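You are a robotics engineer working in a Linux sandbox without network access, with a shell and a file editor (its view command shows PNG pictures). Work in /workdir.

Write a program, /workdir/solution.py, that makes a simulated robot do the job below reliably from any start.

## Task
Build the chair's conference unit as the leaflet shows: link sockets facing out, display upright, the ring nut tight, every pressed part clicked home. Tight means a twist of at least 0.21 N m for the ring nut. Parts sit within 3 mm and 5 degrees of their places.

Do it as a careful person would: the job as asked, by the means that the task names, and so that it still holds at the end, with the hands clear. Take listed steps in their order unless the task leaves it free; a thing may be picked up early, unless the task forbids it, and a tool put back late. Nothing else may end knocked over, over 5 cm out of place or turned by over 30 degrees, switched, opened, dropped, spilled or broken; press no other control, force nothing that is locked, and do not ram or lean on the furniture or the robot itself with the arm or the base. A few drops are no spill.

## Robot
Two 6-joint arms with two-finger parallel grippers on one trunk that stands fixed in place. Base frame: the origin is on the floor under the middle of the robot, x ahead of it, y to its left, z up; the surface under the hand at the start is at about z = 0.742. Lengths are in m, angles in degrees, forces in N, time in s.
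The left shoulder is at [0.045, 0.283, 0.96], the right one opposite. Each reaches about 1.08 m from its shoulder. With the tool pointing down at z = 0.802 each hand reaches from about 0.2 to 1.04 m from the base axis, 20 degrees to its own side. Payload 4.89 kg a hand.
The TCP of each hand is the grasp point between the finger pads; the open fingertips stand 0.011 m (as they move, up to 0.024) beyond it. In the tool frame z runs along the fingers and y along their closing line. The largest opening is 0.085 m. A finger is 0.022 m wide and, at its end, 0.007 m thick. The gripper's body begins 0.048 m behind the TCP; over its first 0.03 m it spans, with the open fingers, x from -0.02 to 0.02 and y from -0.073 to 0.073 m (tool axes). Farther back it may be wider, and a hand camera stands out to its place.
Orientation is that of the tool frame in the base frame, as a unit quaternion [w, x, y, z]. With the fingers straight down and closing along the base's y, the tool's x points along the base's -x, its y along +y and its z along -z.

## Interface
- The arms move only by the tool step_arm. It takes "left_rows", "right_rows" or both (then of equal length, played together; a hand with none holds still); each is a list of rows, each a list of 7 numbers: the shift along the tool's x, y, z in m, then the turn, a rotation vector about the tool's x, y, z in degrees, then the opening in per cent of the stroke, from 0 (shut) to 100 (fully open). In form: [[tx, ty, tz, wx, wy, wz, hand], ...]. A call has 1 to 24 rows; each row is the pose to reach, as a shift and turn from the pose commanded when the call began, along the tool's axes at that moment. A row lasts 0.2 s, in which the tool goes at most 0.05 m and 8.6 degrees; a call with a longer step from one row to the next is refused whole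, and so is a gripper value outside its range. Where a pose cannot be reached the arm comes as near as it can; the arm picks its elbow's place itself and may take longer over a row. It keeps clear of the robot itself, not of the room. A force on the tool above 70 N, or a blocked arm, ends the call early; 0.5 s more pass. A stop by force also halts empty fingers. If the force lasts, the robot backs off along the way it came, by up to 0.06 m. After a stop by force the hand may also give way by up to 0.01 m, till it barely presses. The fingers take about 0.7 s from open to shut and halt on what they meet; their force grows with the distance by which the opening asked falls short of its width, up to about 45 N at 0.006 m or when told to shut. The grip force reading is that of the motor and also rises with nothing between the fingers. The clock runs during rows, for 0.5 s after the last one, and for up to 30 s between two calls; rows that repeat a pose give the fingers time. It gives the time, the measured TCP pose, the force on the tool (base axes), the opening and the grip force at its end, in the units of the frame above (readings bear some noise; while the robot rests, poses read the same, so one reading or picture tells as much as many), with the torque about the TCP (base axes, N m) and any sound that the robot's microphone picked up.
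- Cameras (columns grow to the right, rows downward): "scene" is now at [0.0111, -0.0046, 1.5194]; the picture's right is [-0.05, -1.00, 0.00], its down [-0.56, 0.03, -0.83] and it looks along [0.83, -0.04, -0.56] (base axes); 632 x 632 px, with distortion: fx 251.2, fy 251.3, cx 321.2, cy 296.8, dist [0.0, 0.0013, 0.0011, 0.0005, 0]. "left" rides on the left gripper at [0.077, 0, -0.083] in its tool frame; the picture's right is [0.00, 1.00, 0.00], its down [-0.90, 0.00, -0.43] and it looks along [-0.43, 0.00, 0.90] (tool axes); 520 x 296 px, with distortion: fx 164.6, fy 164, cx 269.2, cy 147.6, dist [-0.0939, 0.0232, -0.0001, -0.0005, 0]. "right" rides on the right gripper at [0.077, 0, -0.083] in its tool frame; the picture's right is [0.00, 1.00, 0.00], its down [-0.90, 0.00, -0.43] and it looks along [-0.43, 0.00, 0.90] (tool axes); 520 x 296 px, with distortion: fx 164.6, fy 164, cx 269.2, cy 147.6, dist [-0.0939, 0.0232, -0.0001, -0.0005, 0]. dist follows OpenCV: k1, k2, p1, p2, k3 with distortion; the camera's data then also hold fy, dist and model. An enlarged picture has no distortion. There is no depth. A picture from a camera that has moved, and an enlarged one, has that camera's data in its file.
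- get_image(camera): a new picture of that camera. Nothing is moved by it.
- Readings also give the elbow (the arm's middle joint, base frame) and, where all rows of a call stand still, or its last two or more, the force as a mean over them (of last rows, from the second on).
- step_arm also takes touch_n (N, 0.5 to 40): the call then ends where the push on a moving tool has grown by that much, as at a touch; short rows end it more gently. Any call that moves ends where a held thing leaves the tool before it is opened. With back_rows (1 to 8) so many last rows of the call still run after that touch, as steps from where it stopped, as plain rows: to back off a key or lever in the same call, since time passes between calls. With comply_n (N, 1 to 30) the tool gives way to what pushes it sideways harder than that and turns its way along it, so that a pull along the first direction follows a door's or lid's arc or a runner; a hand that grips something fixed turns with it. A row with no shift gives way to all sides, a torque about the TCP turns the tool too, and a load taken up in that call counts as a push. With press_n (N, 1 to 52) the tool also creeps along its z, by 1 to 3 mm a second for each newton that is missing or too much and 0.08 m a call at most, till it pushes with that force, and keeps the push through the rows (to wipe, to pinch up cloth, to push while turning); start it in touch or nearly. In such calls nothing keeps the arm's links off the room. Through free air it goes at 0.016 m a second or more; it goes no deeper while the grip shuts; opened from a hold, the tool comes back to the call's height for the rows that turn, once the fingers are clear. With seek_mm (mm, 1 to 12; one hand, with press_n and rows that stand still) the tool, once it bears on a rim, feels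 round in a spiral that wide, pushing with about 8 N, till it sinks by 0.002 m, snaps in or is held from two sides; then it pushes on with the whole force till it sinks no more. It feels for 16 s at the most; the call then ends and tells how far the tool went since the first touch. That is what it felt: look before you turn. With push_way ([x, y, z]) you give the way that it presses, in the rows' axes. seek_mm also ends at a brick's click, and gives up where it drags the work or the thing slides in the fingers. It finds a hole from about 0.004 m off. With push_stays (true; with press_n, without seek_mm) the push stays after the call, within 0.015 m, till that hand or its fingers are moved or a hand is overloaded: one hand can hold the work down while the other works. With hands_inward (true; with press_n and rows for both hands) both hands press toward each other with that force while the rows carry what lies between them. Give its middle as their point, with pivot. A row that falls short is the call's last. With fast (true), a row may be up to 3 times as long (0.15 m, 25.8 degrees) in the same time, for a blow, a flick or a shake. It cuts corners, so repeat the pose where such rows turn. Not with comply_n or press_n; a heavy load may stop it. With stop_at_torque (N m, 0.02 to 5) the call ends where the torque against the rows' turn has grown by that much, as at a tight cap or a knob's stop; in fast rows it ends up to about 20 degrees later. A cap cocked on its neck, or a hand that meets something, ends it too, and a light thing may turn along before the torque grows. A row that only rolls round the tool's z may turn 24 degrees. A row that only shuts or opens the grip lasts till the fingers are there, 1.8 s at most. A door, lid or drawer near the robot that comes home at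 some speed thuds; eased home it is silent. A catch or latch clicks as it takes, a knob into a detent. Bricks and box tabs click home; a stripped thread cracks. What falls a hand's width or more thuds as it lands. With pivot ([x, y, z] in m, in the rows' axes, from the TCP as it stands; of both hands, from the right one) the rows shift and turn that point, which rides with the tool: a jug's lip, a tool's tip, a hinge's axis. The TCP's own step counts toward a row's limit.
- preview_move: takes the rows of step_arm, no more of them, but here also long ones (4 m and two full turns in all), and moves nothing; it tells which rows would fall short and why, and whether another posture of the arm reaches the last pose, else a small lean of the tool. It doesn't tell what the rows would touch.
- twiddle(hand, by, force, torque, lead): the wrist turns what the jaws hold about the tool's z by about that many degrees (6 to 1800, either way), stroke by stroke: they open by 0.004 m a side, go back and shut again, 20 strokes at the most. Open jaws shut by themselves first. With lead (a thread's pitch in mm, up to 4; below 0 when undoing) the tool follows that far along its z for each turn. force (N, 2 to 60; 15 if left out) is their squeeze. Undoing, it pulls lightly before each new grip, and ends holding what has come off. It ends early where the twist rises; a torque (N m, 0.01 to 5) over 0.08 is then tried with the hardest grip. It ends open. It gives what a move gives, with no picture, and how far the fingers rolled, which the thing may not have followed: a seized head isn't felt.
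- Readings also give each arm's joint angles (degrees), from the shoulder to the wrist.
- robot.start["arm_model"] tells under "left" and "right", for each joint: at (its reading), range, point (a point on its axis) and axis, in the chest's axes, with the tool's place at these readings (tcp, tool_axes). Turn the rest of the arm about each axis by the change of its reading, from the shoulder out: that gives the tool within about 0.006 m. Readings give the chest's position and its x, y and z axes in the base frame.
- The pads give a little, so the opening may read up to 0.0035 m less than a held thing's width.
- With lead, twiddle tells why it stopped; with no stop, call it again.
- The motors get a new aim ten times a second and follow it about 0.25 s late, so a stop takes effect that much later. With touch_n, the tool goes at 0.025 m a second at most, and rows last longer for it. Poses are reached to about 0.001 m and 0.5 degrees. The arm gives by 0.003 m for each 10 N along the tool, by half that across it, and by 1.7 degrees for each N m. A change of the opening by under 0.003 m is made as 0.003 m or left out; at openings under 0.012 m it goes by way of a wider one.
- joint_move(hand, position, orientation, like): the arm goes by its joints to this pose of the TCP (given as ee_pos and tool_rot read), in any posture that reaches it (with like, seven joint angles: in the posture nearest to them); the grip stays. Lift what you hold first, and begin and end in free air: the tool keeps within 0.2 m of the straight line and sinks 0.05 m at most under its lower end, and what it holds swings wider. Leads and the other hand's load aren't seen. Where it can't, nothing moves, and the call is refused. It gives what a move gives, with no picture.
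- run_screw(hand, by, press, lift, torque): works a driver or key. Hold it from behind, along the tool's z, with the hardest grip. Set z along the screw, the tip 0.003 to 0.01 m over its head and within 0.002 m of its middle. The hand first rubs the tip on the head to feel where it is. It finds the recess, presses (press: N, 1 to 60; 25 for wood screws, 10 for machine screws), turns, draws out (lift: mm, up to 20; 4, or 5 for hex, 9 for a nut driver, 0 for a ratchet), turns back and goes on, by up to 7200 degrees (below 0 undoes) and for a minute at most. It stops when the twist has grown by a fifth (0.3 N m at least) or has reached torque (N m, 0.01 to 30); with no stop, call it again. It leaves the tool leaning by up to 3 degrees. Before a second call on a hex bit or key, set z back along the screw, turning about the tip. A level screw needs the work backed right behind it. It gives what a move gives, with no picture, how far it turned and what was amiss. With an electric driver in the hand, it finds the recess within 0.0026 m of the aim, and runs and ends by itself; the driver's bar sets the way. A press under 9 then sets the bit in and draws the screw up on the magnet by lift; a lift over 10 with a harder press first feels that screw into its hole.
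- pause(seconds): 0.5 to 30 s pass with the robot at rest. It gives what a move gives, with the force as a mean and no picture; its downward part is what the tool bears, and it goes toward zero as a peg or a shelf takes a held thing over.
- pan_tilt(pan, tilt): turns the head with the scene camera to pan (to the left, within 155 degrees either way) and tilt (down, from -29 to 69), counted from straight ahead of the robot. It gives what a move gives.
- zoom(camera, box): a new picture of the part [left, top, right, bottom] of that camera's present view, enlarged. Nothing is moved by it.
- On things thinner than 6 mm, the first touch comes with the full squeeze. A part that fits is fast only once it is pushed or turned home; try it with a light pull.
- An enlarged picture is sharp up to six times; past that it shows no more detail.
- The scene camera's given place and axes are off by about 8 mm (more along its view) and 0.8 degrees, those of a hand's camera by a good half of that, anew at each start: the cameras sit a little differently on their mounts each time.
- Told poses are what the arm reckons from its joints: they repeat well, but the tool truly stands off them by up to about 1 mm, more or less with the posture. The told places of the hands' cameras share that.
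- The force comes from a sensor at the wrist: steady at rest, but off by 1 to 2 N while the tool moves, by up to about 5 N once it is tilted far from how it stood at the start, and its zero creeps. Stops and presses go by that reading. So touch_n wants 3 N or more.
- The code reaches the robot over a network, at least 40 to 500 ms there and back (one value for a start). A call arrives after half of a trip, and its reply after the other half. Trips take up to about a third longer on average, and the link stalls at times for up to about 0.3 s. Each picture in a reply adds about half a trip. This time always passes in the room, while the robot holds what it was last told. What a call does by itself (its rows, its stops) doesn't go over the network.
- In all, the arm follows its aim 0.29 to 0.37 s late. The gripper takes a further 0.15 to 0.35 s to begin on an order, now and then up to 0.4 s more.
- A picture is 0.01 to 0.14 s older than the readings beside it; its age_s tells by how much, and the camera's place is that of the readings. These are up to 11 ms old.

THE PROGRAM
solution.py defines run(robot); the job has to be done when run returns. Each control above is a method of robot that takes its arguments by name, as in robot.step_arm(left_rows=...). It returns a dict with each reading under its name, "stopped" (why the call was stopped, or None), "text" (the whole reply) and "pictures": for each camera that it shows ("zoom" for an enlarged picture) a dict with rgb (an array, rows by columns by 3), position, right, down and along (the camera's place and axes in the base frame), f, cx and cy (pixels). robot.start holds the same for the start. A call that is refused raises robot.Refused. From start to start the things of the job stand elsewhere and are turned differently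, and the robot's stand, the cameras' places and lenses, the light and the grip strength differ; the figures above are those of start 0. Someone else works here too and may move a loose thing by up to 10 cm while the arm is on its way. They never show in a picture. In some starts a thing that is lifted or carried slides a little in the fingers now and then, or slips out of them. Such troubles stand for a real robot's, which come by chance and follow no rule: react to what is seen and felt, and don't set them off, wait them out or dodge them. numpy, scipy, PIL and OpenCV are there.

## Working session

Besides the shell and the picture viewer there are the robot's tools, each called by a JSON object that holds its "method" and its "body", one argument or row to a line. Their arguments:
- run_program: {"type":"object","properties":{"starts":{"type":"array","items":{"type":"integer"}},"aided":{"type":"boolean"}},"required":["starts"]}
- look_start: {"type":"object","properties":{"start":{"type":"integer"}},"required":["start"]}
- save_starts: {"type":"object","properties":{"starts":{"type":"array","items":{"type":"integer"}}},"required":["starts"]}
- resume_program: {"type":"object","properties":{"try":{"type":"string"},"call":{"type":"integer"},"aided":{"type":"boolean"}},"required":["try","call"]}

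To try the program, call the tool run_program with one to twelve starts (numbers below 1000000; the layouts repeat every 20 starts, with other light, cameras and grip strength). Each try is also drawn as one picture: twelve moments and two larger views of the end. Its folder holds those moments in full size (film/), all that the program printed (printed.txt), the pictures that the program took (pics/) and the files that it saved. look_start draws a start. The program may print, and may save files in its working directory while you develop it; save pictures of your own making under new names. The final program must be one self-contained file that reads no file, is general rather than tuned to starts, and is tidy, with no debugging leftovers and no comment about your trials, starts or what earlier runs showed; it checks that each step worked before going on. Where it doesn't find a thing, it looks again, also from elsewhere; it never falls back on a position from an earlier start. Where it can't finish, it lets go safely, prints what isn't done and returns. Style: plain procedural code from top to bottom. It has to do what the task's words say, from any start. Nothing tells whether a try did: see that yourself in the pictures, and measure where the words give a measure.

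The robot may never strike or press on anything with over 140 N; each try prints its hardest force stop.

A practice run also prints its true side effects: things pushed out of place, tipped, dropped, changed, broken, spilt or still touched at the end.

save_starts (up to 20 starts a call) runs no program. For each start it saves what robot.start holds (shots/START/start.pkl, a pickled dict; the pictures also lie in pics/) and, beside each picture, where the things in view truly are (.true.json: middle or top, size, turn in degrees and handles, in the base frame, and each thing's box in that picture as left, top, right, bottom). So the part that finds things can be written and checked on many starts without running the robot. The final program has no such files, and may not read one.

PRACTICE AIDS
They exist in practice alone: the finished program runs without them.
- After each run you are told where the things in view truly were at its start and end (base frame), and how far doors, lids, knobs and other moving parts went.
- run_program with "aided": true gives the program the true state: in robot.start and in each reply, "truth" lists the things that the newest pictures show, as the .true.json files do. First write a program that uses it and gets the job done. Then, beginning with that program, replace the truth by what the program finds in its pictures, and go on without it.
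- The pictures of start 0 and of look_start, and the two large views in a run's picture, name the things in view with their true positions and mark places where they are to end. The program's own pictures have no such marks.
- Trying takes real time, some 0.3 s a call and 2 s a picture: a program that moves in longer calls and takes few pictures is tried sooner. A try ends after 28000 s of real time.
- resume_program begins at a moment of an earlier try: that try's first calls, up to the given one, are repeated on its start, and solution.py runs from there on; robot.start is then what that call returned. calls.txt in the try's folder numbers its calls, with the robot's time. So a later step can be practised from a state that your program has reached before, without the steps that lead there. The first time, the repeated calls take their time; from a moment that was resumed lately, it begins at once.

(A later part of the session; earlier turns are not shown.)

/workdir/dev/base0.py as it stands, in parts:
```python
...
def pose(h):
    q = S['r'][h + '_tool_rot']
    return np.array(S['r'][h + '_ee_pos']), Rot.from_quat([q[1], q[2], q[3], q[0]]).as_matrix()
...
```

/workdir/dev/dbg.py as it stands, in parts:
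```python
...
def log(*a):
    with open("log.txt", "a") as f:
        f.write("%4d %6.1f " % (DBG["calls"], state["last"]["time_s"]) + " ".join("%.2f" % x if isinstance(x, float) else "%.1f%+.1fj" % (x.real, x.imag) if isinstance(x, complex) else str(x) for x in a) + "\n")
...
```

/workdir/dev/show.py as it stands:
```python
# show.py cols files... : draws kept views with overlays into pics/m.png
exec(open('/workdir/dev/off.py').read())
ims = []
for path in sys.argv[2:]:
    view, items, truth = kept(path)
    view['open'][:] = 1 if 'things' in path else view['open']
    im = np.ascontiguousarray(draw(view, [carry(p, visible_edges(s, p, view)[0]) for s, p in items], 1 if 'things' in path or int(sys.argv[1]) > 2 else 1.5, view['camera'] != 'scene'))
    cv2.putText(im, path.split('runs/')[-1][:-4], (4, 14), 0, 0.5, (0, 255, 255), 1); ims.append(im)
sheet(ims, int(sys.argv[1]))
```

{"method": "run_program", "body": {
  "starts": [0,41,43,44,45,47,50,52],
  "aided": true
}}

```text
start 0: the program ran to its end; ended at 842 s after 534 calls; force stops 0; side effects: none; picture: runs/015_start0/film.png
truly, at the start (base frame, m): unit shell middle [0.84, 0.028, 0.768], turned -115.0 degrees; steel ballast middle [0.975, -0.168, 0.753], turned -73.0 degrees; main board middle [0.691, 0.267, 0.751], turned -108.0 degrees; link socket block middle [0.887, -0.222, 0.752], turned -95.0 degrees; link socket block middle [0.85, -0.329, 0.752], turned -107.0 degrees; loudspeaker driver middle [1.014, -0.321, 0.757], turned -77.0 degrees; top cover middle [0.93, 0.293, 0.753], turned -97.0 degrees; display module middle [0.807, 0.339, 0.749], turned -60.0 degrees; ring nut middle [0.908, -0.165, 0.747], turned -98.0 degrees; speaker grille middle [0.813,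 -0.223, 0.749], turned -92.0 degrees; green vote key middle [0.666, -0.138, 0.748], turned -123.0 degrees; yellow vote key middle [0.707, -0.211, 0.748], turned -105.0 degrees; orange vote key middle [0.853, -0.159, 0.748], turned -126.0 degrees; blue priority key middle [0.759, -0.286, 0.748], turned -59.0 degrees; red talk key middle [0.677, -0.347, 0.748], turned -142.0 degrees; volume knob middle [0.81, -0.16, 0.75], turned -130.0 degrees
truly, at the end (base frame, m): unit shell middle [0.84, 0.027, 0.768], turned -116.0 degrees; steel ballast middle [0.842, 0.082, 0.759], turned -116.0 degrees; main board middle [0.822, -0.009, 0.764], turned -116.0 degrees; link socket block middle [0.903, 0.003, 0.758], turned -116.0 degrees; link socket block middle [0.887, -0.031, 0.758], turned -116.0 degrees; loudspeaker driver middle [0.895, 0.065, 0.763], turned -43.0 degrees; top cover middle [0.854, 0.021, 0.782], turned -116.0 degrees; display module middle [0.841, -0.018, 0.774], turned -116.0 degrees; ring nut middle [0.862, -0.066, 0.789], turned -102.0 degrees; speaker grille middle [0.894, 0.066, 0.787], turned -73.0 degrees; green vote key middle [0.853, 0.11, 0.791], turned -104.0 degrees; yellow vote key middle [0.84, 0.085, 0.791], turned -97.0 degrees; orange vote key middle [0.828, 0.06, 0.791], turned -122.0 degrees; blue priority key middle [0.811, 0.026, 0.79], turned -115.0 degrees; red talk key middle [0.789, -0.019, 0.791], turned -115.0 degrees; volume knob middle [0.899, 0.008, 0.792], turned -126.0 degrees
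SLIP None [ 908.8 -283.9  780.5]
The conference unit is built.
t=842 calls=534 cpu=28

start 41: the program ran to its end; ended at 131 s after 87 calls; force stops 0; side effects: none; picture: runs/015_start41/film.png
truly, at the start (base frame, m): unit shell middle [0.866, 0.076, 0.768], turned -102.0 degrees; steel ballast middle [0.983, -0.109, 0.753], turned -74.0 degrees; main board middle [0.819, 0.266, 0.751], turned -105.0 degrees; link socket block middle [0.983, -0.183, 0.752], turned -119.0 degrees; link socket block middle [0.935, -0.251, 0.752], turned -97.0 degrees; loudspeaker driver middle [0.91, -0.354, 0.757], turned -125.0 degrees; top cover middle [1.037, 0.32, 0.753], turned -95.0 degrees; display module middle [0.793, 0.395, 0.749], turned -100.0 degrees; ring nut middle [0.891, -0.082, 0.747], turned -65.0 degrees; speaker grille middle [0.86, -0.153, 0.749], turned -87.0 degrees; green vote key middle [0.793, -0.064, 0.748], turned -114.0 degrees; yellow vote key middle [0.875, -0.225, 0.748], turned -100.0 degrees; orange vote key middle [0.804, -0.141, 0.748], turned -72.0 degrees; blue priority key middle [0.736, -0.202, 0.748], turned -65.0 degrees; red talk key middle [0.651, -0.217, 0.748], turned -99.0 degrees; volume knob middle [0.881, -0.28, 0.75], turned -61.0 degrees
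truly, at the end (base frame, m): unit shell middle [0.866, 0.076, 0.768], turned -102.0 degrees; steel ballast middle [0.983, -0.109, 0.753], turned -74.0 degrees; main board middle [0.819, 0.266, 0.751], turned -105.0 degrees; link socket block middle [0.983, -0.183, 0.752], turned -119.0 degrees; link socket block middle [0.935, -0.251, 0.752], turned -97.0 degrees; loudspeaker driver middle [0.91, -0.303, 0.76], turned -155.0 degrees; top cover middle [1.037, 0.32, 0.753], turned -95.0 degrees; display module middle [0.793, 0.395, 0.749], turned -100.0 degrees; ring nut middle [0.891, -0.082, 0.747], turned -65.0 degrees; speaker grille middle [0.86, -0.153, 0.749], turned -87.0 degrees; green vote key middle [0.793, -0.064, 0.748], turned -114.0 degrees; yellow vote key middle [0.875, -0.225, 0.748], turned -100.0 degrees; orange vote key middle [0.804, -0.141, 0.748], turned -72.0 degrees; blue priority key middle [0.736, -0.202, 0.748], turned -65.0 degrees; red talk key middle [0.651, -0.217, 0.748], turned -99.0 degrees; volume knob middle [0.881, -0.28, 0.75], turned -61.0 degrees
SLIP driver [ 906.6 -352.9  850.6]
Trouble: the right arm was stopped: stopped in row 3 (right hand): the held thing left the tool; the commande
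missing ['driver']
Trouble: the driver was not found
missing ['driver']
Trouble: the driver was not found
missing ['driver']
Trouble: the driver was not found
Stopped, because the driver was not found. Not done: driver, ballast, socket 1, socket 2, board, display, cover, grille, nut, knob, red key, blue key, orange key, yellow key, green key, gooseneck, foam.
t=116 calls=87 cpu=18

start 43: the program ran to its end; ended at 871 s after 503 calls; force stops 0; side effects: none; picture: runs/015_start43/film.png
truly, at the start (base frame, m): unit shell middle [0.85, 0.062, 0.768], turned -99.0 degrees; steel ballast middle [0.982, -0.169, 0.753], turned -55.0 degrees; main board middle [0.775, 0.244, 0.751], turned -100.0 degrees; link socket block middle [0.941, -0.247, 0.752], turned -110.0 degrees; link socket block middle [0.963, -0.326, 0.752], turned -127.0 degrees; loudspeaker driver middle [1.036, -0.268, 0.757], turned -80.0 degrees; top cover middle [1.02, 0.292, 0.753], turned -83.0 degrees; display module middle [0.756, 0.361, 0.749], turned -85.0 degrees; ring nut middle [0.871, -0.149, 0.747], turned -66.0 degrees; speaker grille middle [0.869, -0.223, 0.749], turned -101.0 degrees; green vote key middle [0.7, -0.179, 0.748], turned -72.0 degrees; yellow vote key middle [0.812, -0.182, 0.748], turned -104.0 degrees; blue priority key middle [0.733, -0.221, 0.748], turned -79.0 degrees; red talk key middle [0.638, -0.314, 0.748], turned -65.0 degrees; volume knob middle [0.877, -0.313, 0.75], turned -87.0 degrees; short gooseneck middle [0.688, 0.0, 0.751], turned 69.0 degrees
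truly, at the end (base frame, m): unit shell middle [0.85, 0.061, 0.768], turned -99.0 degrees; main board middle [0.844, 0.022, 0.764], turned -99.0 degrees; link socket block middle [0.918, 0.057, 0.758], turned -98.0 degrees; link socket block middle [0.912, 0.019, 0.758], turned -99.0 degrees; top cover middle [0.867, 0.059, 0.782], turned -99.0 degrees; display module middle [0.865, 0.018, 0.774], turned -99.0 degrees; ring nut middle [0.898, -0.022, 0.789], turned -68.0 degrees; speaker grille middle [0.892, 0.113, 0.787], turned -65.0 degrees; green vote key middle [0.839, 0.144, 0.791], turned -51.0 degrees; yellow vote key middle [0.835, 0.117, 0.79], turned -70.0 degrees; blue priority key middle [0.824, 0.051, 0.79], turned -100.0 degrees; red talk key middle [0.816, 0.002, 0.79], turned -99.0 degrees; volume knob middle [0.913, 0.059, 0.792], turned -51.0 degrees; short gooseneck middle [0.898, -0.022, 0.914], turned -159.0 degrees; foam windshield middle [0.898, -0.022, 1.037], turned -92.0 degrees
SLIP None [897.3 -24.7 820. ]
SLIP None [896.5 -24.6 820.6]
Trouble: the right arm was stopped: stopped in row 3 (right hand): the held thing left the tool; the commande
SLIP None [ 746.1 -377.2  780.5]
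The conference unit is built.
t=871 calls=503 cpu=31

start 44: the program ran to its end; ended at 427 s after 258 calls; force stops 0; side effects: none; picture: runs/015_start44/film.png
truly, at the start (base frame, m): unit shell middle [0.856, 0.142, 0.768], turned -83.0 degrees; steel ballast middle [0.907, -0.055, 0.753], turned -91.0 degrees; main board middle [0.751, 0.338, 0.751], turned -109.0 degrees; link socket block middle [0.922, -0.113, 0.752], turned -82.0 degrees; link socket block middle [0.928, -0.171, 0.752], turned -116.0 degrees; loudspeaker driver middle [0.959, -0.25, 0.757], turned -106.0 degrees; top cover middle [0.964, 0.407, 0.753], turned -90.0 degrees; display module middle [0.842, 0.501, 0.749], turned -113.0 degrees; ring nut middle [0.816, -0.023, 0.747], turned -83.0 degrees; speaker grille middle [0.84, -0.111, 0.749], turned -93.0 degrees; green vote key middle [0.701, -0.093, 0.748], turned -115.0 degrees; yellow vote key middle [0.771, -0.138, 0.748], turned -115.0 degrees; orange vote key middle [0.753, 0.006, 0.748], turned -99.0 degrees; blue priority key middle [0.819, -0.171, 0.748], turned -66.0 degrees; red talk key middle [0.702, -0.147, 0.748], turned -74.0 degrees; volume knob middle [0.903, -0.246, 0.75], turned -69.0 degrees
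truly, at the end (base frame, m): unit shell middle [0.857, 0.142, 0.768], turned -82.0 degrees; steel ballast middle [0.828, 0.19, 0.759], turned -83.0 degrees; main board middle [0.751, 0.338, 0.751], turned -109.0 degrees; link socket block middle [0.924, 0.157, 0.758], turned -82.0 degrees; link socket block middle [0.935, -0.176, 0.752], turned -117.0 degrees; loudspeaker driver middle [0.882, 0.204, 0.763], turned -62.0 degrees; top cover middle [0.964, 0.407, 0.753], turned -90.0 degrees; display module middle [0.842, 0.501, 0.749], turned -113.0 degrees; ring nut middle [0.816, -0.023, 0.747], turned -83.0 degrees; speaker grille middle [0.84, -0.111, 0.749], turned -93.0 degrees; green vote key middle [0.701, -0.093, 0.748], turned -115.0 degrees; yellow vote key middle [0.771, -0.138, 0.748], turned -115.0 degrees; orange vote key middle [0.753, 0.006, 0.748], turned -99.0 degrees; blue priority key middle [0.819, -0.171, 0.748], turned -66.0 degrees; red talk key middle [0.702, -0.147, 0.748], turned -74.0 degrees; volume knob middle [0.903, -0.246, 0.75], turned -69.0 degrees
missing ['board']
Trouble: the driver is not rightly in the fingers
Trouble: the right arm fell short
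Trouble: the right arm was stopped: stopped in row 5 (right hand): the force on the tool changed by as much a
Trouble: the right arm fell short
Trouble: the right arm was stopped: stopped in row 4 (right hand): the force on the tool changed by as much a
Stopped, because the right arm was stopped: stopped in row 4 (right hand): the force on the tool changed by as much as was asked; the commanded pose now lies on the row's line, as far along as the tool got. Not done: socket 2, board, display, cover, grille, nut, knob, red key, blue key, orange key, yellow key, green key, gooseneck, foam.
t=427 calls=258 cpu=34

start 45: the program ran to its end; ended at 774 s after 498 calls; force stops 0; side effects: none; picture: runs/015_start45/film.png
truly, at the start (base frame, m): unit shell middle [0.806, 0.095, 0.768], turned -92.0 degrees; steel ballast middle [0.922, -0.006, 0.753], turned -77.0 degrees; main board middle [0.736, 0.32, 0.751], turned -89.0 degrees; link socket block middle [0.992, -0.024, 0.752], turned -41.0 degrees; link socket block middle [0.899, -0.075, 0.752], turned -124.0 degrees; loudspeaker driver middle [0.923, -0.272, 0.757], turned -93.0 degrees; top cover middle [0.905, 0.348, 0.753], turned -99.0 degrees; display module middle [0.669, 0.468, 0.749], turned -115.0 degrees; ring nut middle [0.814, -0.057, 0.747], turned -79.0 degrees; speaker grille middle [0.844, -0.152, 0.749], turned -94.0 degrees; green vote key middle [0.688, -0.055, 0.748], turned -72.0 degrees; yellow vote key middle [0.695, -0.1, 0.748], turned -82.0 degrees; orange vote key middle [0.767, -0.066, 0.748], turned -71.0 degrees; blue priority key middle [0.713, -0.194, 0.748], turned -121.0 degrees; red talk key middle [0.702, -0.25, 0.748], turned -101.0 degrees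; volume knob middle [0.911, -0.147, 0.75], turned -81.0 degrees
truly, at the end (base frame, m): unit shell middle [0.807, 0.095, 0.768], turned -92.0 degrees; main board middle [0.805, 0.056, 0.764], turned -92.0 degrees; loudspeaker driver middle [0.842, 0.152, 0.763], turned -63.0 degrees; top cover middle [0.823, 0.095, 0.782], turned -92.0 degrees; display module middle [0.826, 0.055, 0.774], turned -92.0 degrees; ring nut middle [0.865, 0.019, 0.789], turned -42.0 degrees; speaker grille middle [0.841, 0.152, 0.787], turned -65.0 degrees; green vote key middle [0.784, 0.176, 0.79], turned -29.0 degrees; yellow vote key middle [0.784, 0.148, 0.79], turned -38.0 degrees; orange vote key middle [0.783, 0.12, 0.79], turned -73.0 degrees; blue priority key middle [0.782, 0.082, 0.791], turned -92.0 degrees; red talk key middle [0.78, 0.032, 0.79], turned -92.0 degrees; volume knob middle [0.869, 0.101, 0.792], turned -67.0 degrees; short gooseneck middle [0.861, 0.023, 0.915], turned 178.0 degrees; foam windshield middle [0.828, -0.298, 0.763], turned -62.0 degrees
Trouble: the right arm was stopped: stopped in row 5 (right hand): the force on the tool changed by as much a
Trouble: the right arm was stopped: stopped in row 6 (right hand): the force on the tool changed by as much a
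SLIP gooseneck [801.4  19.2 849.1]
Trouble: the right arm was stopped: stopped in row 4 (right hand): the held thing left the tool; the commande
missing ['gooseneck']
Trouble: the gooseneck was not found
missing ['gooseneck']
Trouble: the gooseneck was not found
Stopped, because the gooseneck was not found. Not done: gooseneck, foam.
t=770 calls=498 cpu=37

start 47: the program ran to its end; ended at 419 s after 266 calls; force stops 0; side effects: none; picture: runs/015_start47/film.png
truly, at the start (base frame, m): unit shell middle [0.825, 0.383, 0.768], turned -82.0 degrees; steel ballast middle [0.931, 0.219, 0.753], turned -44.0 degrees; main board middle [0.627, 0.536, 0.751], turned -49.0 degrees; link socket block middle [0.988, 0.168, 0.752], turned -68.0 degrees; link socket block middle [0.897, 0.112, 0.752], turned -110.0 degrees; loudspeaker driver middle [0.957, -0.007, 0.757], turned -78.0 degrees; top cover middle [0.777, 0.629, 0.753], turned -73.0 degrees; display module middle [0.529, 0.654, 0.749], turned -99.0 degrees; ring nut middle [0.858, 0.205, 0.747], turned -63.0 degrees; speaker grille middle [0.827, 0.131, 0.749], turned -74.0 degrees; green vote key middle [0.8, 0.197, 0.748], turned -46.0 degrees; yellow vote key middle [0.739, 0.099, 0.748], turned -65.0 degrees; orange vote key middle [0.727, 0.18, 0.748], turned -88.0 degrees; blue priority key middle [0.803, -0.007, 0.748], turned -79.0 degrees; red talk key middle [0.763, -0.016, 0.748], turned -74.0 degrees; volume knob middle [0.833, 0.038, 0.75], turned -54.0 degrees
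truly, at the end (base frame, m): unit shell middle [0.826, 0.383, 0.768], turned -82.0 degrees; main board middle [0.831, 0.343, 0.764], turned -82.0 degrees; link socket block middle [0.897, 0.36, 0.758], turned -82.0 degrees; loudspeaker driver middle [0.851, 0.444, 0.763], turned -25.0 degrees; top cover middle [0.842, 0.385, 0.782], turned -82.0 degrees; display module middle [0.852, 0.346, 0.774], turned -82.0 degrees; ring nut middle [0.858, 0.205, 0.747], turned -63.0 degrees; speaker grille middle [0.827, 0.131, 0.749], turned -74.0 degrees; green vote key middle [0.8, 0.197, 0.748], turned -46.0 degrees; yellow vote key middle [0.739, 0.099, 0.748], turned -65.0 degrees; orange vote key middle [0.727, 0.18, 0.748], turned -88.0 degrees; blue priority key middle [0.803, -0.007, 0.748], turned -79.0 degrees; red talk key middle [0.763, -0.016, 0.748], turned -74.0 degrees; volume knob middle [0.833, 0.038, 0.75], turned -54.0 degrees; short gooseneck middle [0.619, 0.311, 0.751], turned 110.0 degrees; foam windshield middle [0.959, 0.099, 0.763], turned -77.0 degrees
Trouble: the left arm was stopped: stopped in row 5 (left hand): the force on the tool changed by as much as 
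Trouble: the unit is not where it was seen
missing ['cover']
Trouble: the cover was not found
missing ['cover']
Trouble: the cover was not found
missing ['cover']
Trouble: the cover was not found
Stopped, because the cover was not found. Not done: cover, grille, nut, knob, red key, blue key, orange key, yellow key, green key, gooseneck, foam.
t=384 calls=266 cpu=51

start 50: the program ran to its end; ended at 396 s after 250 calls; force stops 0; side effects: none; picture: runs/015_start50/film.png
truly, at the start (base frame, m): unit shell middle [0.845, -0.029, 0.768], turned -106.0 degrees; steel ballast middle [0.954, -0.119, 0.753], turned -104.0 degrees; main board middle [0.828, 0.191, 0.751], turned -114.0 degrees; link socket block middle [0.866, -0.304, 0.752], turned -96.0 degrees; link socket block middle [0.962, -0.295, 0.752], turned -103.0 degrees; loudspeaker driver middle [0.943, -0.478, 0.757], turned -126.0 degrees; top cover middle [1.014, 0.186, 0.753], turned -106.0 degrees; display module middle [0.92, 0.311, 0.749], turned -109.0 degrees; ring nut middle [0.871, -0.203, 0.747], turned -139.0 degrees; speaker grille middle [0.806, -0.305, 0.749], turned -98.0 degrees; green vote key middle [0.729, -0.214, 0.748], turned -106.0 degrees; yellow vote key middle [0.825, -0.248, 0.748], turned -105.0 degrees; orange vote key middle [0.864, -0.25, 0.748], turned -68.0 degrees; blue priority key middle [0.646, -0.333, 0.748], turned -77.0 degrees; red talk key middle [0.672, -0.273, 0.748], turned -95.0 degrees; volume knob middle [0.791, -0.367, 0.75], turned -139.0 degrees
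truly, at the end (base frame, m): unit shell middle [0.845, -0.029, 0.768], turned -106.0 degrees; main board middle [0.833, -0.067, 0.764], turned -106.0 degrees; link socket block middle [0.912, -0.042, 0.758], turned -108.0 degrees; link socket block middle [0.901, -0.078, 0.758], turned -106.0 degrees; loudspeaker driver middle [0.893, 0.018, 0.763], turned -82.0 degrees; top cover middle [0.86, -0.033, 0.782], turned -106.0 degrees; display module middle [0.853, -0.073, 0.774], turned -105.0 degrees; ring nut middle [0.871, -0.203, 0.747], turned -139.0 degrees; speaker grille middle [0.806, -0.305, 0.749], turned -98.0 degrees; green vote key middle [0.729, -0.214, 0.748], turned -106.0 degrees; yellow vote key middle [0.825, -0.248, 0.748], turned -105.0 degrees; orange vote key middle [0.864, -0.25, 0.748], turned -68.0 degrees; blue priority key middle [0.646, -0.333, 0.748], turned -77.0 degrees; red talk key middle [0.672, -0.273, 0.748], turned -95.0 degrees; volume knob middle [0.791, -0.367, 0.75], turned -139.0 degrees; short gooseneck middle [0.693, -0.039, 0.751], turned 79.0 degrees
missing ['board']
Trouble: the board was not found
Trouble: the cover is not rightly in the fingers
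Trouble: the unit is not where it was seen
Trouble: the unit was not found
Trouble: the unit was not found
Stopped, because the unit was not found. Not done: cover, grille, nut, knob, red key, blue key, orange key, yellow key, green key, gooseneck, foam.
t=375 calls=250 cpu=39

start 52: the program ran to its end; ended at 1320 s after 693 calls; force stops 0; side effects: none; picture: runs/015_start52/film.png
truly, at the start (base frame, m): unit shell middle [0.905, 0.116, 0.768], turned -107.0 degrees; steel ballast middle [0.982, -0.088, 0.753], turned -126.0 degrees; main board middle [0.742, 0.257, 0.751], turned -88.0 degrees; link socket block middle [1.003, -0.158, 0.752], turned -94.0 degrees; link socket block middle [0.94, -0.229, 0.752], turned -116.0 degrees; loudspeaker driver middle [0.927, -0.288, 0.757], turned -113.0 degrees; top cover middle [0.961, 0.393, 0.753], turned -84.0 degrees; display module middle [0.758, 0.452, 0.749], turned -73.0 degrees; ring nut middle [0.917, -0.055, 0.747], turned -102.0 degrees; speaker grille middle [0.875, -0.157, 0.749], turned -89.0 degrees; green vote key middle [0.857, -0.091, 0.748], turned -106.0 degrees; yellow vote key middle [0.768, -0.098, 0.748], turned -105.0 degrees; orange vote key middle [0.842, -0.056, 0.748], turned -97.0 degrees; blue priority key middle [0.798, -0.273, 0.748], turned -83.0 degrees; red talk key middle [0.751, -0.285, 0.748], turned -84.0 degrees; volume knob middle [0.823, -0.229, 0.75], turned -78.0 degrees
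truly, at the end (base frame, m): unit shell middle [0.906, 0.117, 0.768], turned -106.0 degrees; steel ballast middle [0.899, 0.171, 0.759], turned -107.0 degrees; main board middle [0.894, 0.078, 0.764], turned -107.0 degrees; link socket block middle [0.972, 0.103, 0.758], turned -108.0 degrees; link socket block middle [0.961, 0.066, 0.758], turned -106.0 degrees; loudspeaker driver middle [0.954, 0.163, 0.763], turned -69.0 degrees; top cover middle [0.921, 0.112, 0.782], turned -106.0 degrees; display module middle [0.914, 0.072, 0.774], turned -106.0 degrees; ring nut middle [0.943, 0.028, 0.789], turned -129.0 degrees; speaker grille middle [0.953, 0.163, 0.787], turned -75.0 degrees; green vote key middle [0.904, 0.2, 0.79], turned -33.0 degrees; yellow vote key middle [0.896, 0.173, 0.791], turned -32.0 degrees; orange vote key middle [0.889, 0.146, 0.79], turned -84.0 degrees; blue priority key middle [0.878, 0.11, 0.79], turned -106.0 degrees; red talk key middle [0.864, 0.062, 0.79], turned -106.0 degrees; volume knob middle [0.968, 0.106, 0.792], turned -49.0 degrees
Trouble: the right arm fell short
Trouble: the right arm fell short
Trouble: the right arm fell short
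Trouble: the right arm fell short
Stopped, because the right arm fell short. Not done: foam.
t=1320 calls=693 cpu=38
```

```bash
cd /workdir; cat > dev/tr.sh <<'EOF'
#!/bin/bash
# context of troubles: tr.sh N dirs
n=$1; shift
for d in "$@"; do echo "== $d"; grep -v "  push\|TRUTH\|THINGS\| SLIP " $d/log.txt | sed 's/the commanded pose.*//; s/stopped in row/row/' | cut -c1-190 | grep -B$n -m${M:-3} "TROUBLE"; done
EOF
chmod +x dev/tr.sh; M=1 dev/tr.sh 5 runs/015_start41 runs/015_start43;  M=5 dev/tr.sh 4 runs/015_start44;  dev/tr.sh 4 runs/015_start45; M=2 dev/tr.sh 5 runs/015_start47 runs/015_start52; dev/tr.sh 4 runs/015_start50
```

```text
== runs/015_start41
  40   78.2 CAL right [ 7.99 -1.16 -3.96  0.17  0.38  0.25] 0.29 [882.57  72.52 742.39] -102.32
  40   78.2 TAKE driver right 0 25
  43   86.2 seen [-2.05 -2.56  0.    0.   -0.   -0.  ] 0.55 T[ 0.9 -1.6 -0.4] top -0.6 yaw 0
  46   92.5 shut 45.20 49.80 [ 0.28  0.15  0.03 -0.09 -0.07  0.14]
  47   94.0 !  row 3 (right hand): the held thing left the tool; 
  47   94.0 TROUBLE the right arm was stopped: row 3 (right hand): the held thing left the tool; 
== runs/015_start43
 295  541.7 stroke 1210 0.05 [-1.8 -0.5 10. ] 25.60 2.90 
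 299  550.5 !  row 2 (right hand): the held thing left the tool; 
 300  552.4 !  row 5 (right hand): the torque grew by the amount asked; 
 300  552.4 stroke 1320 -0.06 [ 0.9 -0.2 -0.5] 29.20 17.40 
 307  563.0 !  row 3 (right hand): the held thing left the tool; 
 307  563.0 TROUBLE the right arm was stopped: row 3 (right hand): the held thing left the tool; 
== runs/015_start44
  40   78.2 CAL right [ 2.62 -1.92  2.88  0.38 -0.03 -0.43] 0.46 [872.71 144.3  741.77] -82.40
  40   78.2 TAKE driver right 0 35
  43   88.7 seen [-0.39 -1.53  0.    0.    0.   -0.  ] 0.69 T[-0.1 -1.7  0.2] top 0.0 yaw 0
  46   94.6 shut 0.00 39.20 [-0.72 -0.28  0.12  0.01 -0.17 -0.36]
  46   94.6 TROUBLE the driver is not rightly in the fingers
--
 130  223.7 shut 22.10 48.90 [ 0.68 -0.05 -0.31  0.19 -0.11  0.25]
 133  228.5 in hand [ 0.02  0.75  0.   -0.32 -0.1   0.24] 0.56 | slid [-0.21 -2.53  1.87 -0.28 -0.77 -1.12] 0.85 T[-0.1 -2.1  0.5] top 1.1 yaw -0
 134  228.5 unit [ 0.32 -0.16  0.02  0.02  0.03  0.2 ] 0.84
 135  231.3 off aim [-1.14 -0.09 -3.36  0.05 -0.27 -0.3 ]
 136  232.9 TROUBLE the right arm fell short
--
 166  280.2 shut 22.10 49.10 [ 0.42  0.4  -0.5  -0.01 -0.04 -0.06]
 169  285.0 in hand [-0.51  1.44  0.03  0.09 -0.27  0.07] 0.89 | slid [-1.13 -2.04  1.25 -0.36 -0.06  1.55] 0.89 T[-1.  -1.8 -0. ] top 0.6 yaw -0
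 170  285.0 unit [ 0.49 -0.1   0.06  0.03  0.03  0.14] 0.85
 172  289.5 !  row 5 (right hand): the force on the tool changed by as much as was asked; 
 172  289.5 TROUBLE the right arm was stopped: row 5 (right hand): the force on the tool changed by as much as was asked; 
--
 200  333.8 shut 22.10 49.10 [-0.51  0.32  0.27  0.25  0.06  0.06]
 203  338.8 in hand [-0.44  1.01  0.01 -0.02 -0.   -0.13] 0.62 | slid [-0.79 -1.9   1.66 -0.22 -0.65 -1.37] 0.85 T[-0.9 -1.6 -0.3] top 0.3 yaw -1
 204  338.8 unit [0.62 0.16 0.2  0.01 0.02 0.06] 0.85
 205  341.6 off aim [-1.49 -0.05 -3.24  0.02 -0.34  0.1 ]
 206  343.2 TROUBLE the right arm fell short
--
 236  390.3 shut 22.10 48.60 [-0.04  0.32 -0.12 -0.09  0.09 -0.02]
 239  395.1 in hand [-0.68  1.33  0.01 -0.65 -0.26  0.25] 0.56 | slid [-1.26 -1.74  1.91 -0.18  0.3   1.52] 0.84 T[-0.7 -1.6  0.2] top 0.7 yaw 0
 240  395.1 unit [0.65 0.02 0.33 0.03 0.03 0.14] 0.86
 242  399.5 !  row 4 (right hand): the force on the tool changed by as much as was asked; 
 242  399.5 TROUBLE the right arm was stopped: row 4 (right hand): the force on the tool changed by as much as was asked; 
== runs/015_start45
  86  144.7 shut 22.00 40.90 [ 0.19 -0.05 -0.12  0.07 -0.17 -0.26]
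  89  149.6 in hand [-0.6   0.59  0.02  0.05 -0.16  0.02] 0.74 | slid [-0.33 -1.1   0.89 -0.14 -0.32  0.09] 0.92 T[ 0.4 -0.9  0.1] top 0.7 yaw -0
  90  149.6 unit [ 0.51 -0.39 -0.56  0.01  0.    0.16] 0.86
  92  153.5 !  row 5 (right hand): the force on the tool changed by as much as was asked; 
  92  153.5 TROUBLE the right arm was stopped: row 5 (right hand): the force on the tool changed by as much as was asked; 
--
 468  753.3 off aim [ -0.92  -2.13 -10.32  -0.09  -0.19   0.15]
 470  754.9 in hand [ 1.39 -0.14 -0.   -0.    0.06 -0.  ] 0.31 | slid [-3.95 -2.3  -5.02  0.57  0.33  0.  ] 0.57 T-
 471  754.9 unit [ 0.37 -0.09 -0.29  0.01 -0.09  0.01] 0.90
 473  758.7 !  row 6 (right hand): the force on the tool changed by as much as was asked; 
 473  758.7 TROUBLE the right arm was stopped: row 6 (right hand): the force on the tool changed by as much as was asked; 
 475  760.2 !  row 4 (right hand): the held thing left the tool; 
 475  760.2 TROUBLE the right arm was stopped: row 4 (right hand): the held thing left the tool; 
== runs/015_start47
  88  158.4 seen [ 0.53  1.36 -0.   -0.    0.    1.56] 0.78 T[ 0.7 -0.6 -0.4] top 0.3 yaw -1
  91  164.5 shut 22.00 45.80 [-0.09  0.06 -0.17  0.26 -0.03  0.06]
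  94  169.1 in hand [-0.18  0.23  0.    0.01 -0.35 -0.29] 0.89 | slid [-0.08  0.15  0.05 -0.01 -0.71 -0.42] 0.90 T[ 0.9 -0.4 -0.9] top -0.2 yaw -0
  95  169.1 unit [ 0.5  -0.1  -0.43 -0.01  0.01 -0.01] 0.83
  97  173.4 !  row 5 (left hand): the force on the tool changed by as much as was asked; 
  97  173.4 TROUBLE the left arm was stopped: row 5 (left hand): the force on the tool changed by as much as was asked; 
--
 222  356.8 shut 37.30 44.30 [-0.18  0.38  0.55  0.11  0.02  0.24]
 225  361.6 in hand [ 0.19 -0.41  0.04 -0.19 -0.13  1.34] 0.88 | slid [ 0.19 -0.34  0.42  0.13  0.03  1.37] 0.88 T[ 0.8  0.3 -5.9] top 2.0 yaw 1
 226  361.6 unit [ 0.1   0.3   0.09  0.   -0.   -0.23] 0.84
 233  372.4 peck 0 -0.95 
 237  377.2 unit [-0.19  0.35 -0.2  -0.01 -0.01  0.1 ] 0.32
 237  377.2 TROUBLE the unit is not where it was seen
== runs/015_start52
 585 1117.8 shut 22.80 2.70 [ 0.34  0.32  0.41 -0.22 -0.13  0.06]
 588 1125.4 in hand [ 1.17  0.52  0.01 -0.05 -0.37  0.  ] 0.71 | slid [ 1.28  1.9  -0.93  0.26 -1.79 -0.  ] 0.75 T-
 589 1125.4 unit [-0.97  0.07 -0.55  0.06 -0.05  0.07] 0.86
 590 1125.4 head [-0.34  0.09  0.02  0.   -0.   -0.  ] 0.56
 591 1128.7 off aim [ 4.3  -0.54 -2.37  0.59 -0.28 -0.23]
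 592 1129.9 TROUBLE the right arm fell short
--
 616 1174.0 shut 22.40 2.80 [-0.67  0.46 -0.85  0.08 -0.13 -0.14]
 619 1181.6 in hand [ 1.17  0.35  0.01 -0.03 -0.12  0.  ] 0.65 | slid [ 1.23  2.   -1.08  0.17 -1.87  0.  ] 0.71 T-
 620 1181.6 unit [-1.05  0.12  0.02  0.04 -0.02  0.23] 0.87
 621 1181.6 head [-0.29  0.2   0.    0.    0.   -0.  ] 0.59
 622 1184.9 off aim [ 3.49  0.23 -3.02  0.15 -0.31 -0.36]
 623 1186.1 TROUBLE the right arm fell short
== runs/015_start50
 114  195.0 unit [ 0.53 -0.45 -0.06  0.04  0.02  0.17] 0.80
 121  205.9 peck 0 -0.27 
 125  211.0 unit [-0.13 -0.15 -0.19  0.03  0.03 -0.05] 0.75
 126  211.0 SEATED socket 2 [-0.19  0.41 -0.01  1.12 -0.31 -0.16] 0.85 T[-0.3 -0.7 -0.3] top 0.3 yaw -0
 126  211.0 TROUBLE the board was not found
--
 190  303.9 SEATED display [-0.09 -0.46  0.25  0.24  0.08  0.68] 0.87 T[ 0.1 -0.7 -0.6] top -0.7 yaw 1
 190  303.9 TAKE cover left 0 25
 192  308.1 seen [ 2.05 -1.15  0.   -0.   -0.    0.08] 0.91 T[ 0.  -0.3 -5.7] top 0.8 yaw 0
 195  314.9 shut 0.00 31.20 [-0.17 -0.53 -0.33 -0.05  0.03  0.04]
 195  314.9 TROUBLE the cover is not rightly in the fingers
--
 217  349.7 in hand [-1.01 -0.35  0.02 -0.14  0.01  1.2 ] 0.88 | slid [-1.03 -0.37  0.13 -0.09  0.04  1.24] 0.89 T[-0.9 -0.9 -5.5] top 0.7 yaw 1
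 218  349.7 unit [-0.59  0.33  0.48 -0.03 -0.01 -0.3 ] 0.58
 225  360.9 peck 0 -1.47 
 229  365.9 unit [ 0.42 -0.05  0.17 -0.01 -0.01 -0.06] 0.33
 229  365.9 TROUBLE the unit is not where it was seen
```

```bash
cd /workdir && grep -A32 " NUT " runs/015_start43/log.txt | grep -v "TRUTH\|THINGS\|SLIP" | sed 's/the commanded pose.*//' | cut -c1-130 | head -34; grep -A4 "TAKE goose" runs/015_start45/log.txt | cut -c1-150; for s in 44 50; do grep -m1 THINGS runs/015_start$s/log.txt | grep -o "('board[^)]*)" | tr '\n' ' '; echo; done; grep -h "firm" runs/015*/log.txt | cut -c1-150;  python3 dev/show.py 3 runs/015_start45/v_0470_hand* runs/015_start45/v_0471_* runs/015_start45/v_0474* runs/015_start41/v_0048* runs/015_start44/v_0133* runs/015_start43/v_0308*
```

```text
 239  396.9 NUT right 90 -20 15.00
 241  400.3 unit [ 0.25  0.15 -0.24 -0.04 -0.02  0.03] 0.84
 245  411.9 stroke 110 0.04 [ 1.3 -0.5  3.6] 29.60 18.40 
 250  425.9 stroke 220 0.01 [ 2.1 -0.6  4.2] 29.20 17.20 
 255  438.5 stroke 330 0.02 [-2.1 -1.5  2.5] 30.00 18.80 
 260  450.9 stroke 440 -0.04 [0.6 0.2 0.9] 28.80 19.40 
 265  463.5 stroke 550 0.04 [ 1.1 -0.5  2.6] 30.00 18.10 
 270  475.8 stroke 660 0.03 [1.4 0.1 3.2] 28.80 19.30 
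 275  489.2 stroke 770 0.02 [0.5 0.1 3.4] 30.00 18.40 
 280  501.7 stroke 880 -0.01 [1.4 0.5 0.9] 29.20 18.60 
 285  515.1 stroke 990 0.06 [1.8 0.5 3.5] 30.00 17.40 
 290  528.1 stroke 1100 0.03 [ 1.9 -0.1  3.3] 29.20 18.90 
 295  541.7 stroke 1210 0.05 [-1.8 -0.5 10. ] 25.60 2.90 
 299  550.5 !  stopped in row 2 (right hand): the held thing left the tool; 
 300  552.4 !  stopped in row 5 (right hand): the torque grew by the amount asked; 
 300  552.4 stroke 1320 -0.06 [ 0.9 -0.2 -0.5] 29.20 17.40 
 307  563.0 !  stopped in row 3 (right hand): the held thing left the tool; 
 307  563.0 TROUBLE the right arm was stopped: stopped in row 3 (right hand): the held thing left the tool; 
 319  571.2 again: unit [-0.09  1.08  0.   -0.   -0.    0.05] 0.87
 319  571.2 NUT right 90 -20 15.00
 322  581.9 unit [ 0.03 -0.9   1.37 -0.04  0.01 -0.05] 0.88
 326  589.7 !  stopped in row 2 (right hand): the torque grew by the amount asked; 
 326  589.7 stroke 110 -0.00 [-0.9 -1.1  5.3] 25.20 2.80 
 329  594.5 off aim [ 0.74 -0.21  3.28 -0.1  -0.06 -0.54]
 332  599.1 firm [0.   0.35] 
 335  604.2 TAKE knob right 0 25
 337  608.3 seen [-2.68 -1.72  0.    0.    0.   -0.  ] 0.81 T[ 0.8 -0.7 -0.1] top -0.1 yaw 0
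 340  614.4 shut 19.60 51.70 [-0.04 -0.43 -0.89  0.09 -0.18 -0.14]
 343  619.9 in hand [ 0.91  1.42  0.02 -0.14 -0.01  0.  ] 0.58 | slid [ 0.67 -0.25  1.08  0.2   0.14  0.  ] 0.96 T[ 1.7 -1.4  0.1]
 344  619.9 unit [ 0.32  0.47  0.   -0.04 -0.01  0.13] 0.84
 346  624.4   push [ 0.39 -0.66 10.69] [-0.2  0.2  1.3] [-0.39  0.66 -0.19]
 347  625.6   push [0.19 0.34 6.99] [-0.8  0.4  0.8] [-0.31 -0.14 -0.49]
 348  626.9   push [0.59 0.44 2.89] [0.4 0.4 0.7] [-0.77 -0.35 -0.39]
 349  628.1   push [0.39 0.44 0.39] [2.6 1.  3.4] [-0.75 -0.48 -1.89]
 461  736.5 TAKE gooseneck right 0 40
 463  740.9 seen [-4.68 -0.09 14.67 -0.    3.55  0.02] 0.90 T-
 466  746.9 shut 20.40 40.30 [ 9.06  4.17 -1.4   0.29 -0.2   0.17]
 468  753.3 off aim [ -0.92  -2.13 -10.32  -0.09  -0.19   0.15]
 470  754.9 in hand [ 1.39 -0.14 -0.   -0.    0.06 -0.  ] 0.31 | slid [-3.95 -2.3  -5.02  0.57  0.33  0.  ] 0.57 T-
('board', 0.32, 0.93) 
('board', 0.3, 0.94) 
 336  556.1 firm [0.   0.21 0.32 0.38] 
 332  599.1 firm [0.   0.35] 
 341  563.3 firm [0.   0.23 0.34] 
 425  822.2 firm [0.   0.24 0.37] 
```

View /workdir/pics/m.png

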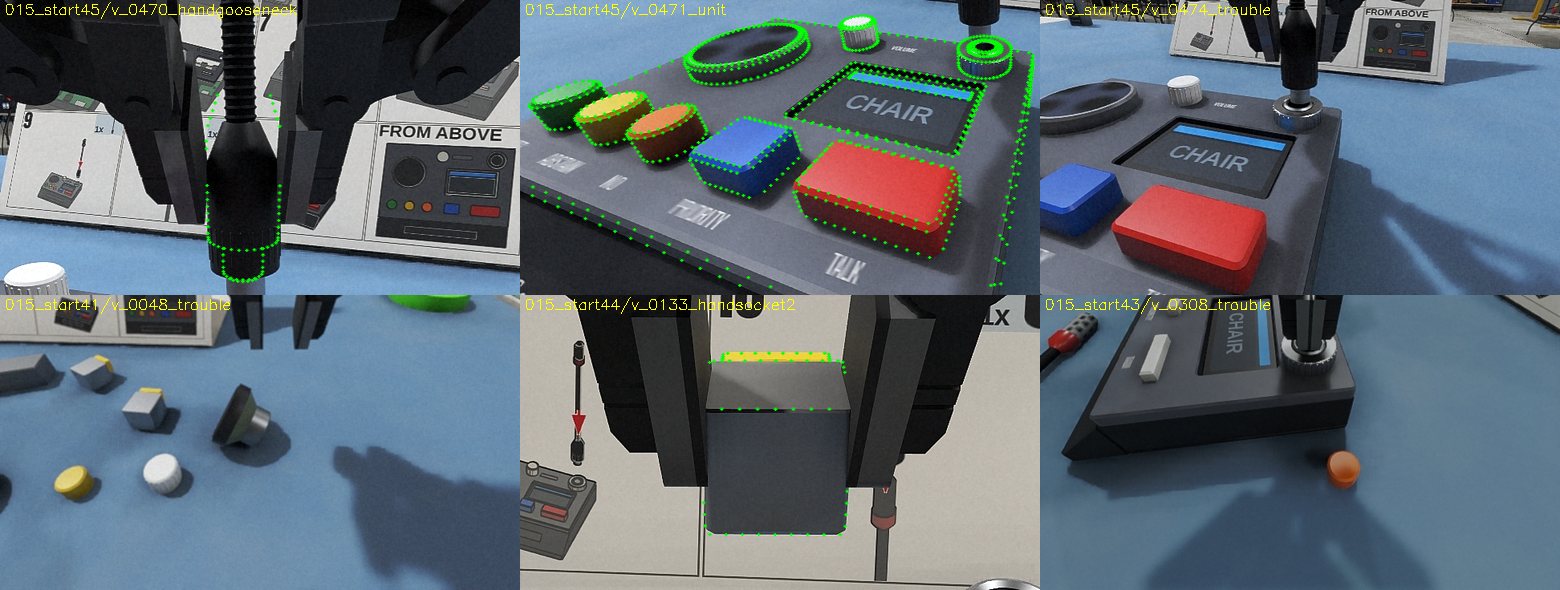

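```bash
cd /workdir && grep -h " CAL " runs/015*/log.txt | cut -c13-120; sed -n 462,470p runs/015_start45/calls.txt | cut -c1-200; grep -m1 THINGS runs/015_start45/log.txt | grep -o "'gooseneck': ([^)]*)";  grep THINGS runs/015_start45/log.txt | grep -o "'gooseneck': ([^)]*)"; grep -h "off aim" runs/015*/log.txt | wc -l;  grep "shut" runs/015*/log.txt | awk -F'[][]' '{split($2,a," "); if (a[1]^2+a[2]^2+a[3]^2>1.7) print}' | cut -c1-120;  grep -h "unit \[" runs/015_start43/log.txt | cut -c1-80 | sed -n 14,24p
```

```text
CAL left [ 0.24 -2.64  8.68 -0.46  0.28 -0.09] 0.21 [855.2   20.68 742.24] -115.48
CAL right [ 2.05  1.03  5.54 -0.44  0.44  0.11] 0.27 [855.01  20.49 741.89] -115.30
CAL left [-3.94  5.96  2.99 -0.24  0.17  0.09] 0.22 [882.79  72.41 742.5 ] -102.29
CAL right [ 7.99 -1.16 -3.96  0.17  0.38  0.25] 0.29 [882.57  72.52 742.39] -102.32
CAL left [-1.06  1.75 13.34  0.22  0.09  0.08] 0.24 [866.48  58.48 742.41] -99.19
CAL right [ 3.3  -0.57 -0.01 -0.17  0.08  0.39] 0.65 [866.29  59.3  742.07] -99.16
CAL left [ 5.86  1.84 -0.32  0.03 -0.24  0.36] 0.88 [871.71 144.38 741.66] -82.61
CAL right [ 2.62 -1.92  2.88  0.38 -0.03 -0.43] 0.46 [872.71 144.3  741.77] -82.40
CAL left [ 6.12 -1.04 12.34  0.81  0.16 -0.11] 0.22 [822.84  94.17 742.26] -92.06
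CAL right [-2.32  1.45  0.13 -0.42  0.2  -0.21] 0.32 [822.72  94.61 741.44] -91.95
CAL left [-2.32  4.63 -0.84 -0.13 -0.05  0.14] 0.25 [841.61 384.94 742.36] -82.00
CAL right [-1.43  1.03  7.35 -0.53  0.14  0.97] 0.33 [842.2  385.3  741.66] -82.37
CAL left [ 3.23  3.49 -2.81  0.26  0.08  0.18] 0.29 [861.01 -33.5  742.74] -105.97
CAL right [ 1.81  2.32 -3.78 -0.04 -0.08 -0.2 ] 0.48 [861.1  -33.74 742.33] -105.85
CAL left [ 1.73  4.71 -4.54 -0.39  0.03 -0.09] 0.69 [920.69 111.45 741.84] -106.76
CAL right [ 4.01  1.67  3.26 -0.06  0.01 -0.14] 0.43 [921.37 111.13 740.31] -106.93
462 740.9 s step_arm
463 740.9 s zoom
464 742.8 s step_arm
465 745.1 s step_arm
466 746.9 s step_arm
467 748.4 s step_arm
468 753.3 s step_arm
469 754.9 s step_arm
470 755.0 s zoom
'gooseneck': (669, -12, -3)
'gooseneck': (669, -12, -3)
'gooseneck': (669, -12, -3)
15
runs/015_start45/log.txt: 123  198.2 shut 22.00 41.10 [-1.19  0.37 -0.86  0.02 -0.09  0.04]
runs/015_start45/log.txt: 169  264.7 shut 27.90 40.60 [ 1.   -0.72  0.95 -0.23 -0.    0.01]
runs/015_start45/log.txt: 466  746.9 shut 20.40 40.30 [ 9.06  4.17 -1.4   0.29 -0.2   0.17]
 191  319.6 unit [-0.15 -0.01  0.05  0.   -0.    0.02] 0.35
 202  345.1 unit [-0.57 -0.64  0.74 -0.02  0.01  0.12] 0.87
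 217  366.1 unit [-0.32  0.01  0.24 -0.03  0.   -0.07] 0.78
 227  381.1 unit [-0.06 -0.33  0.3  -0.06  0.01 -0.08] 0.90
 238  396.9 unit [-0.08 -0.41  0.03 -0.04 -0.01 -0.12] 0.86
 241  400.3 unit [ 0.25  0.15 -0.24 -0.04 -0.02  0.03] 0.84
 319  571.2 again: unit [-0.09  1.08  0.   -0.   -0.    0.05] 0.87
 322  581.9 unit [ 0.03 -0.9   1.37 -0.04  0.01 -0.05] 0.88
 344  619.9 unit [ 0.32  0.47  0.   -0.04 -0.01  0.13] 0.84
 354  634.5 unit [ 0.03 -0.42 -0.01 -0.03 -0.01  0.04] 0.81
 364  651.9 unit [-0.34  0.46  0.05 -0.    0.06 -0.23] 0.90
```

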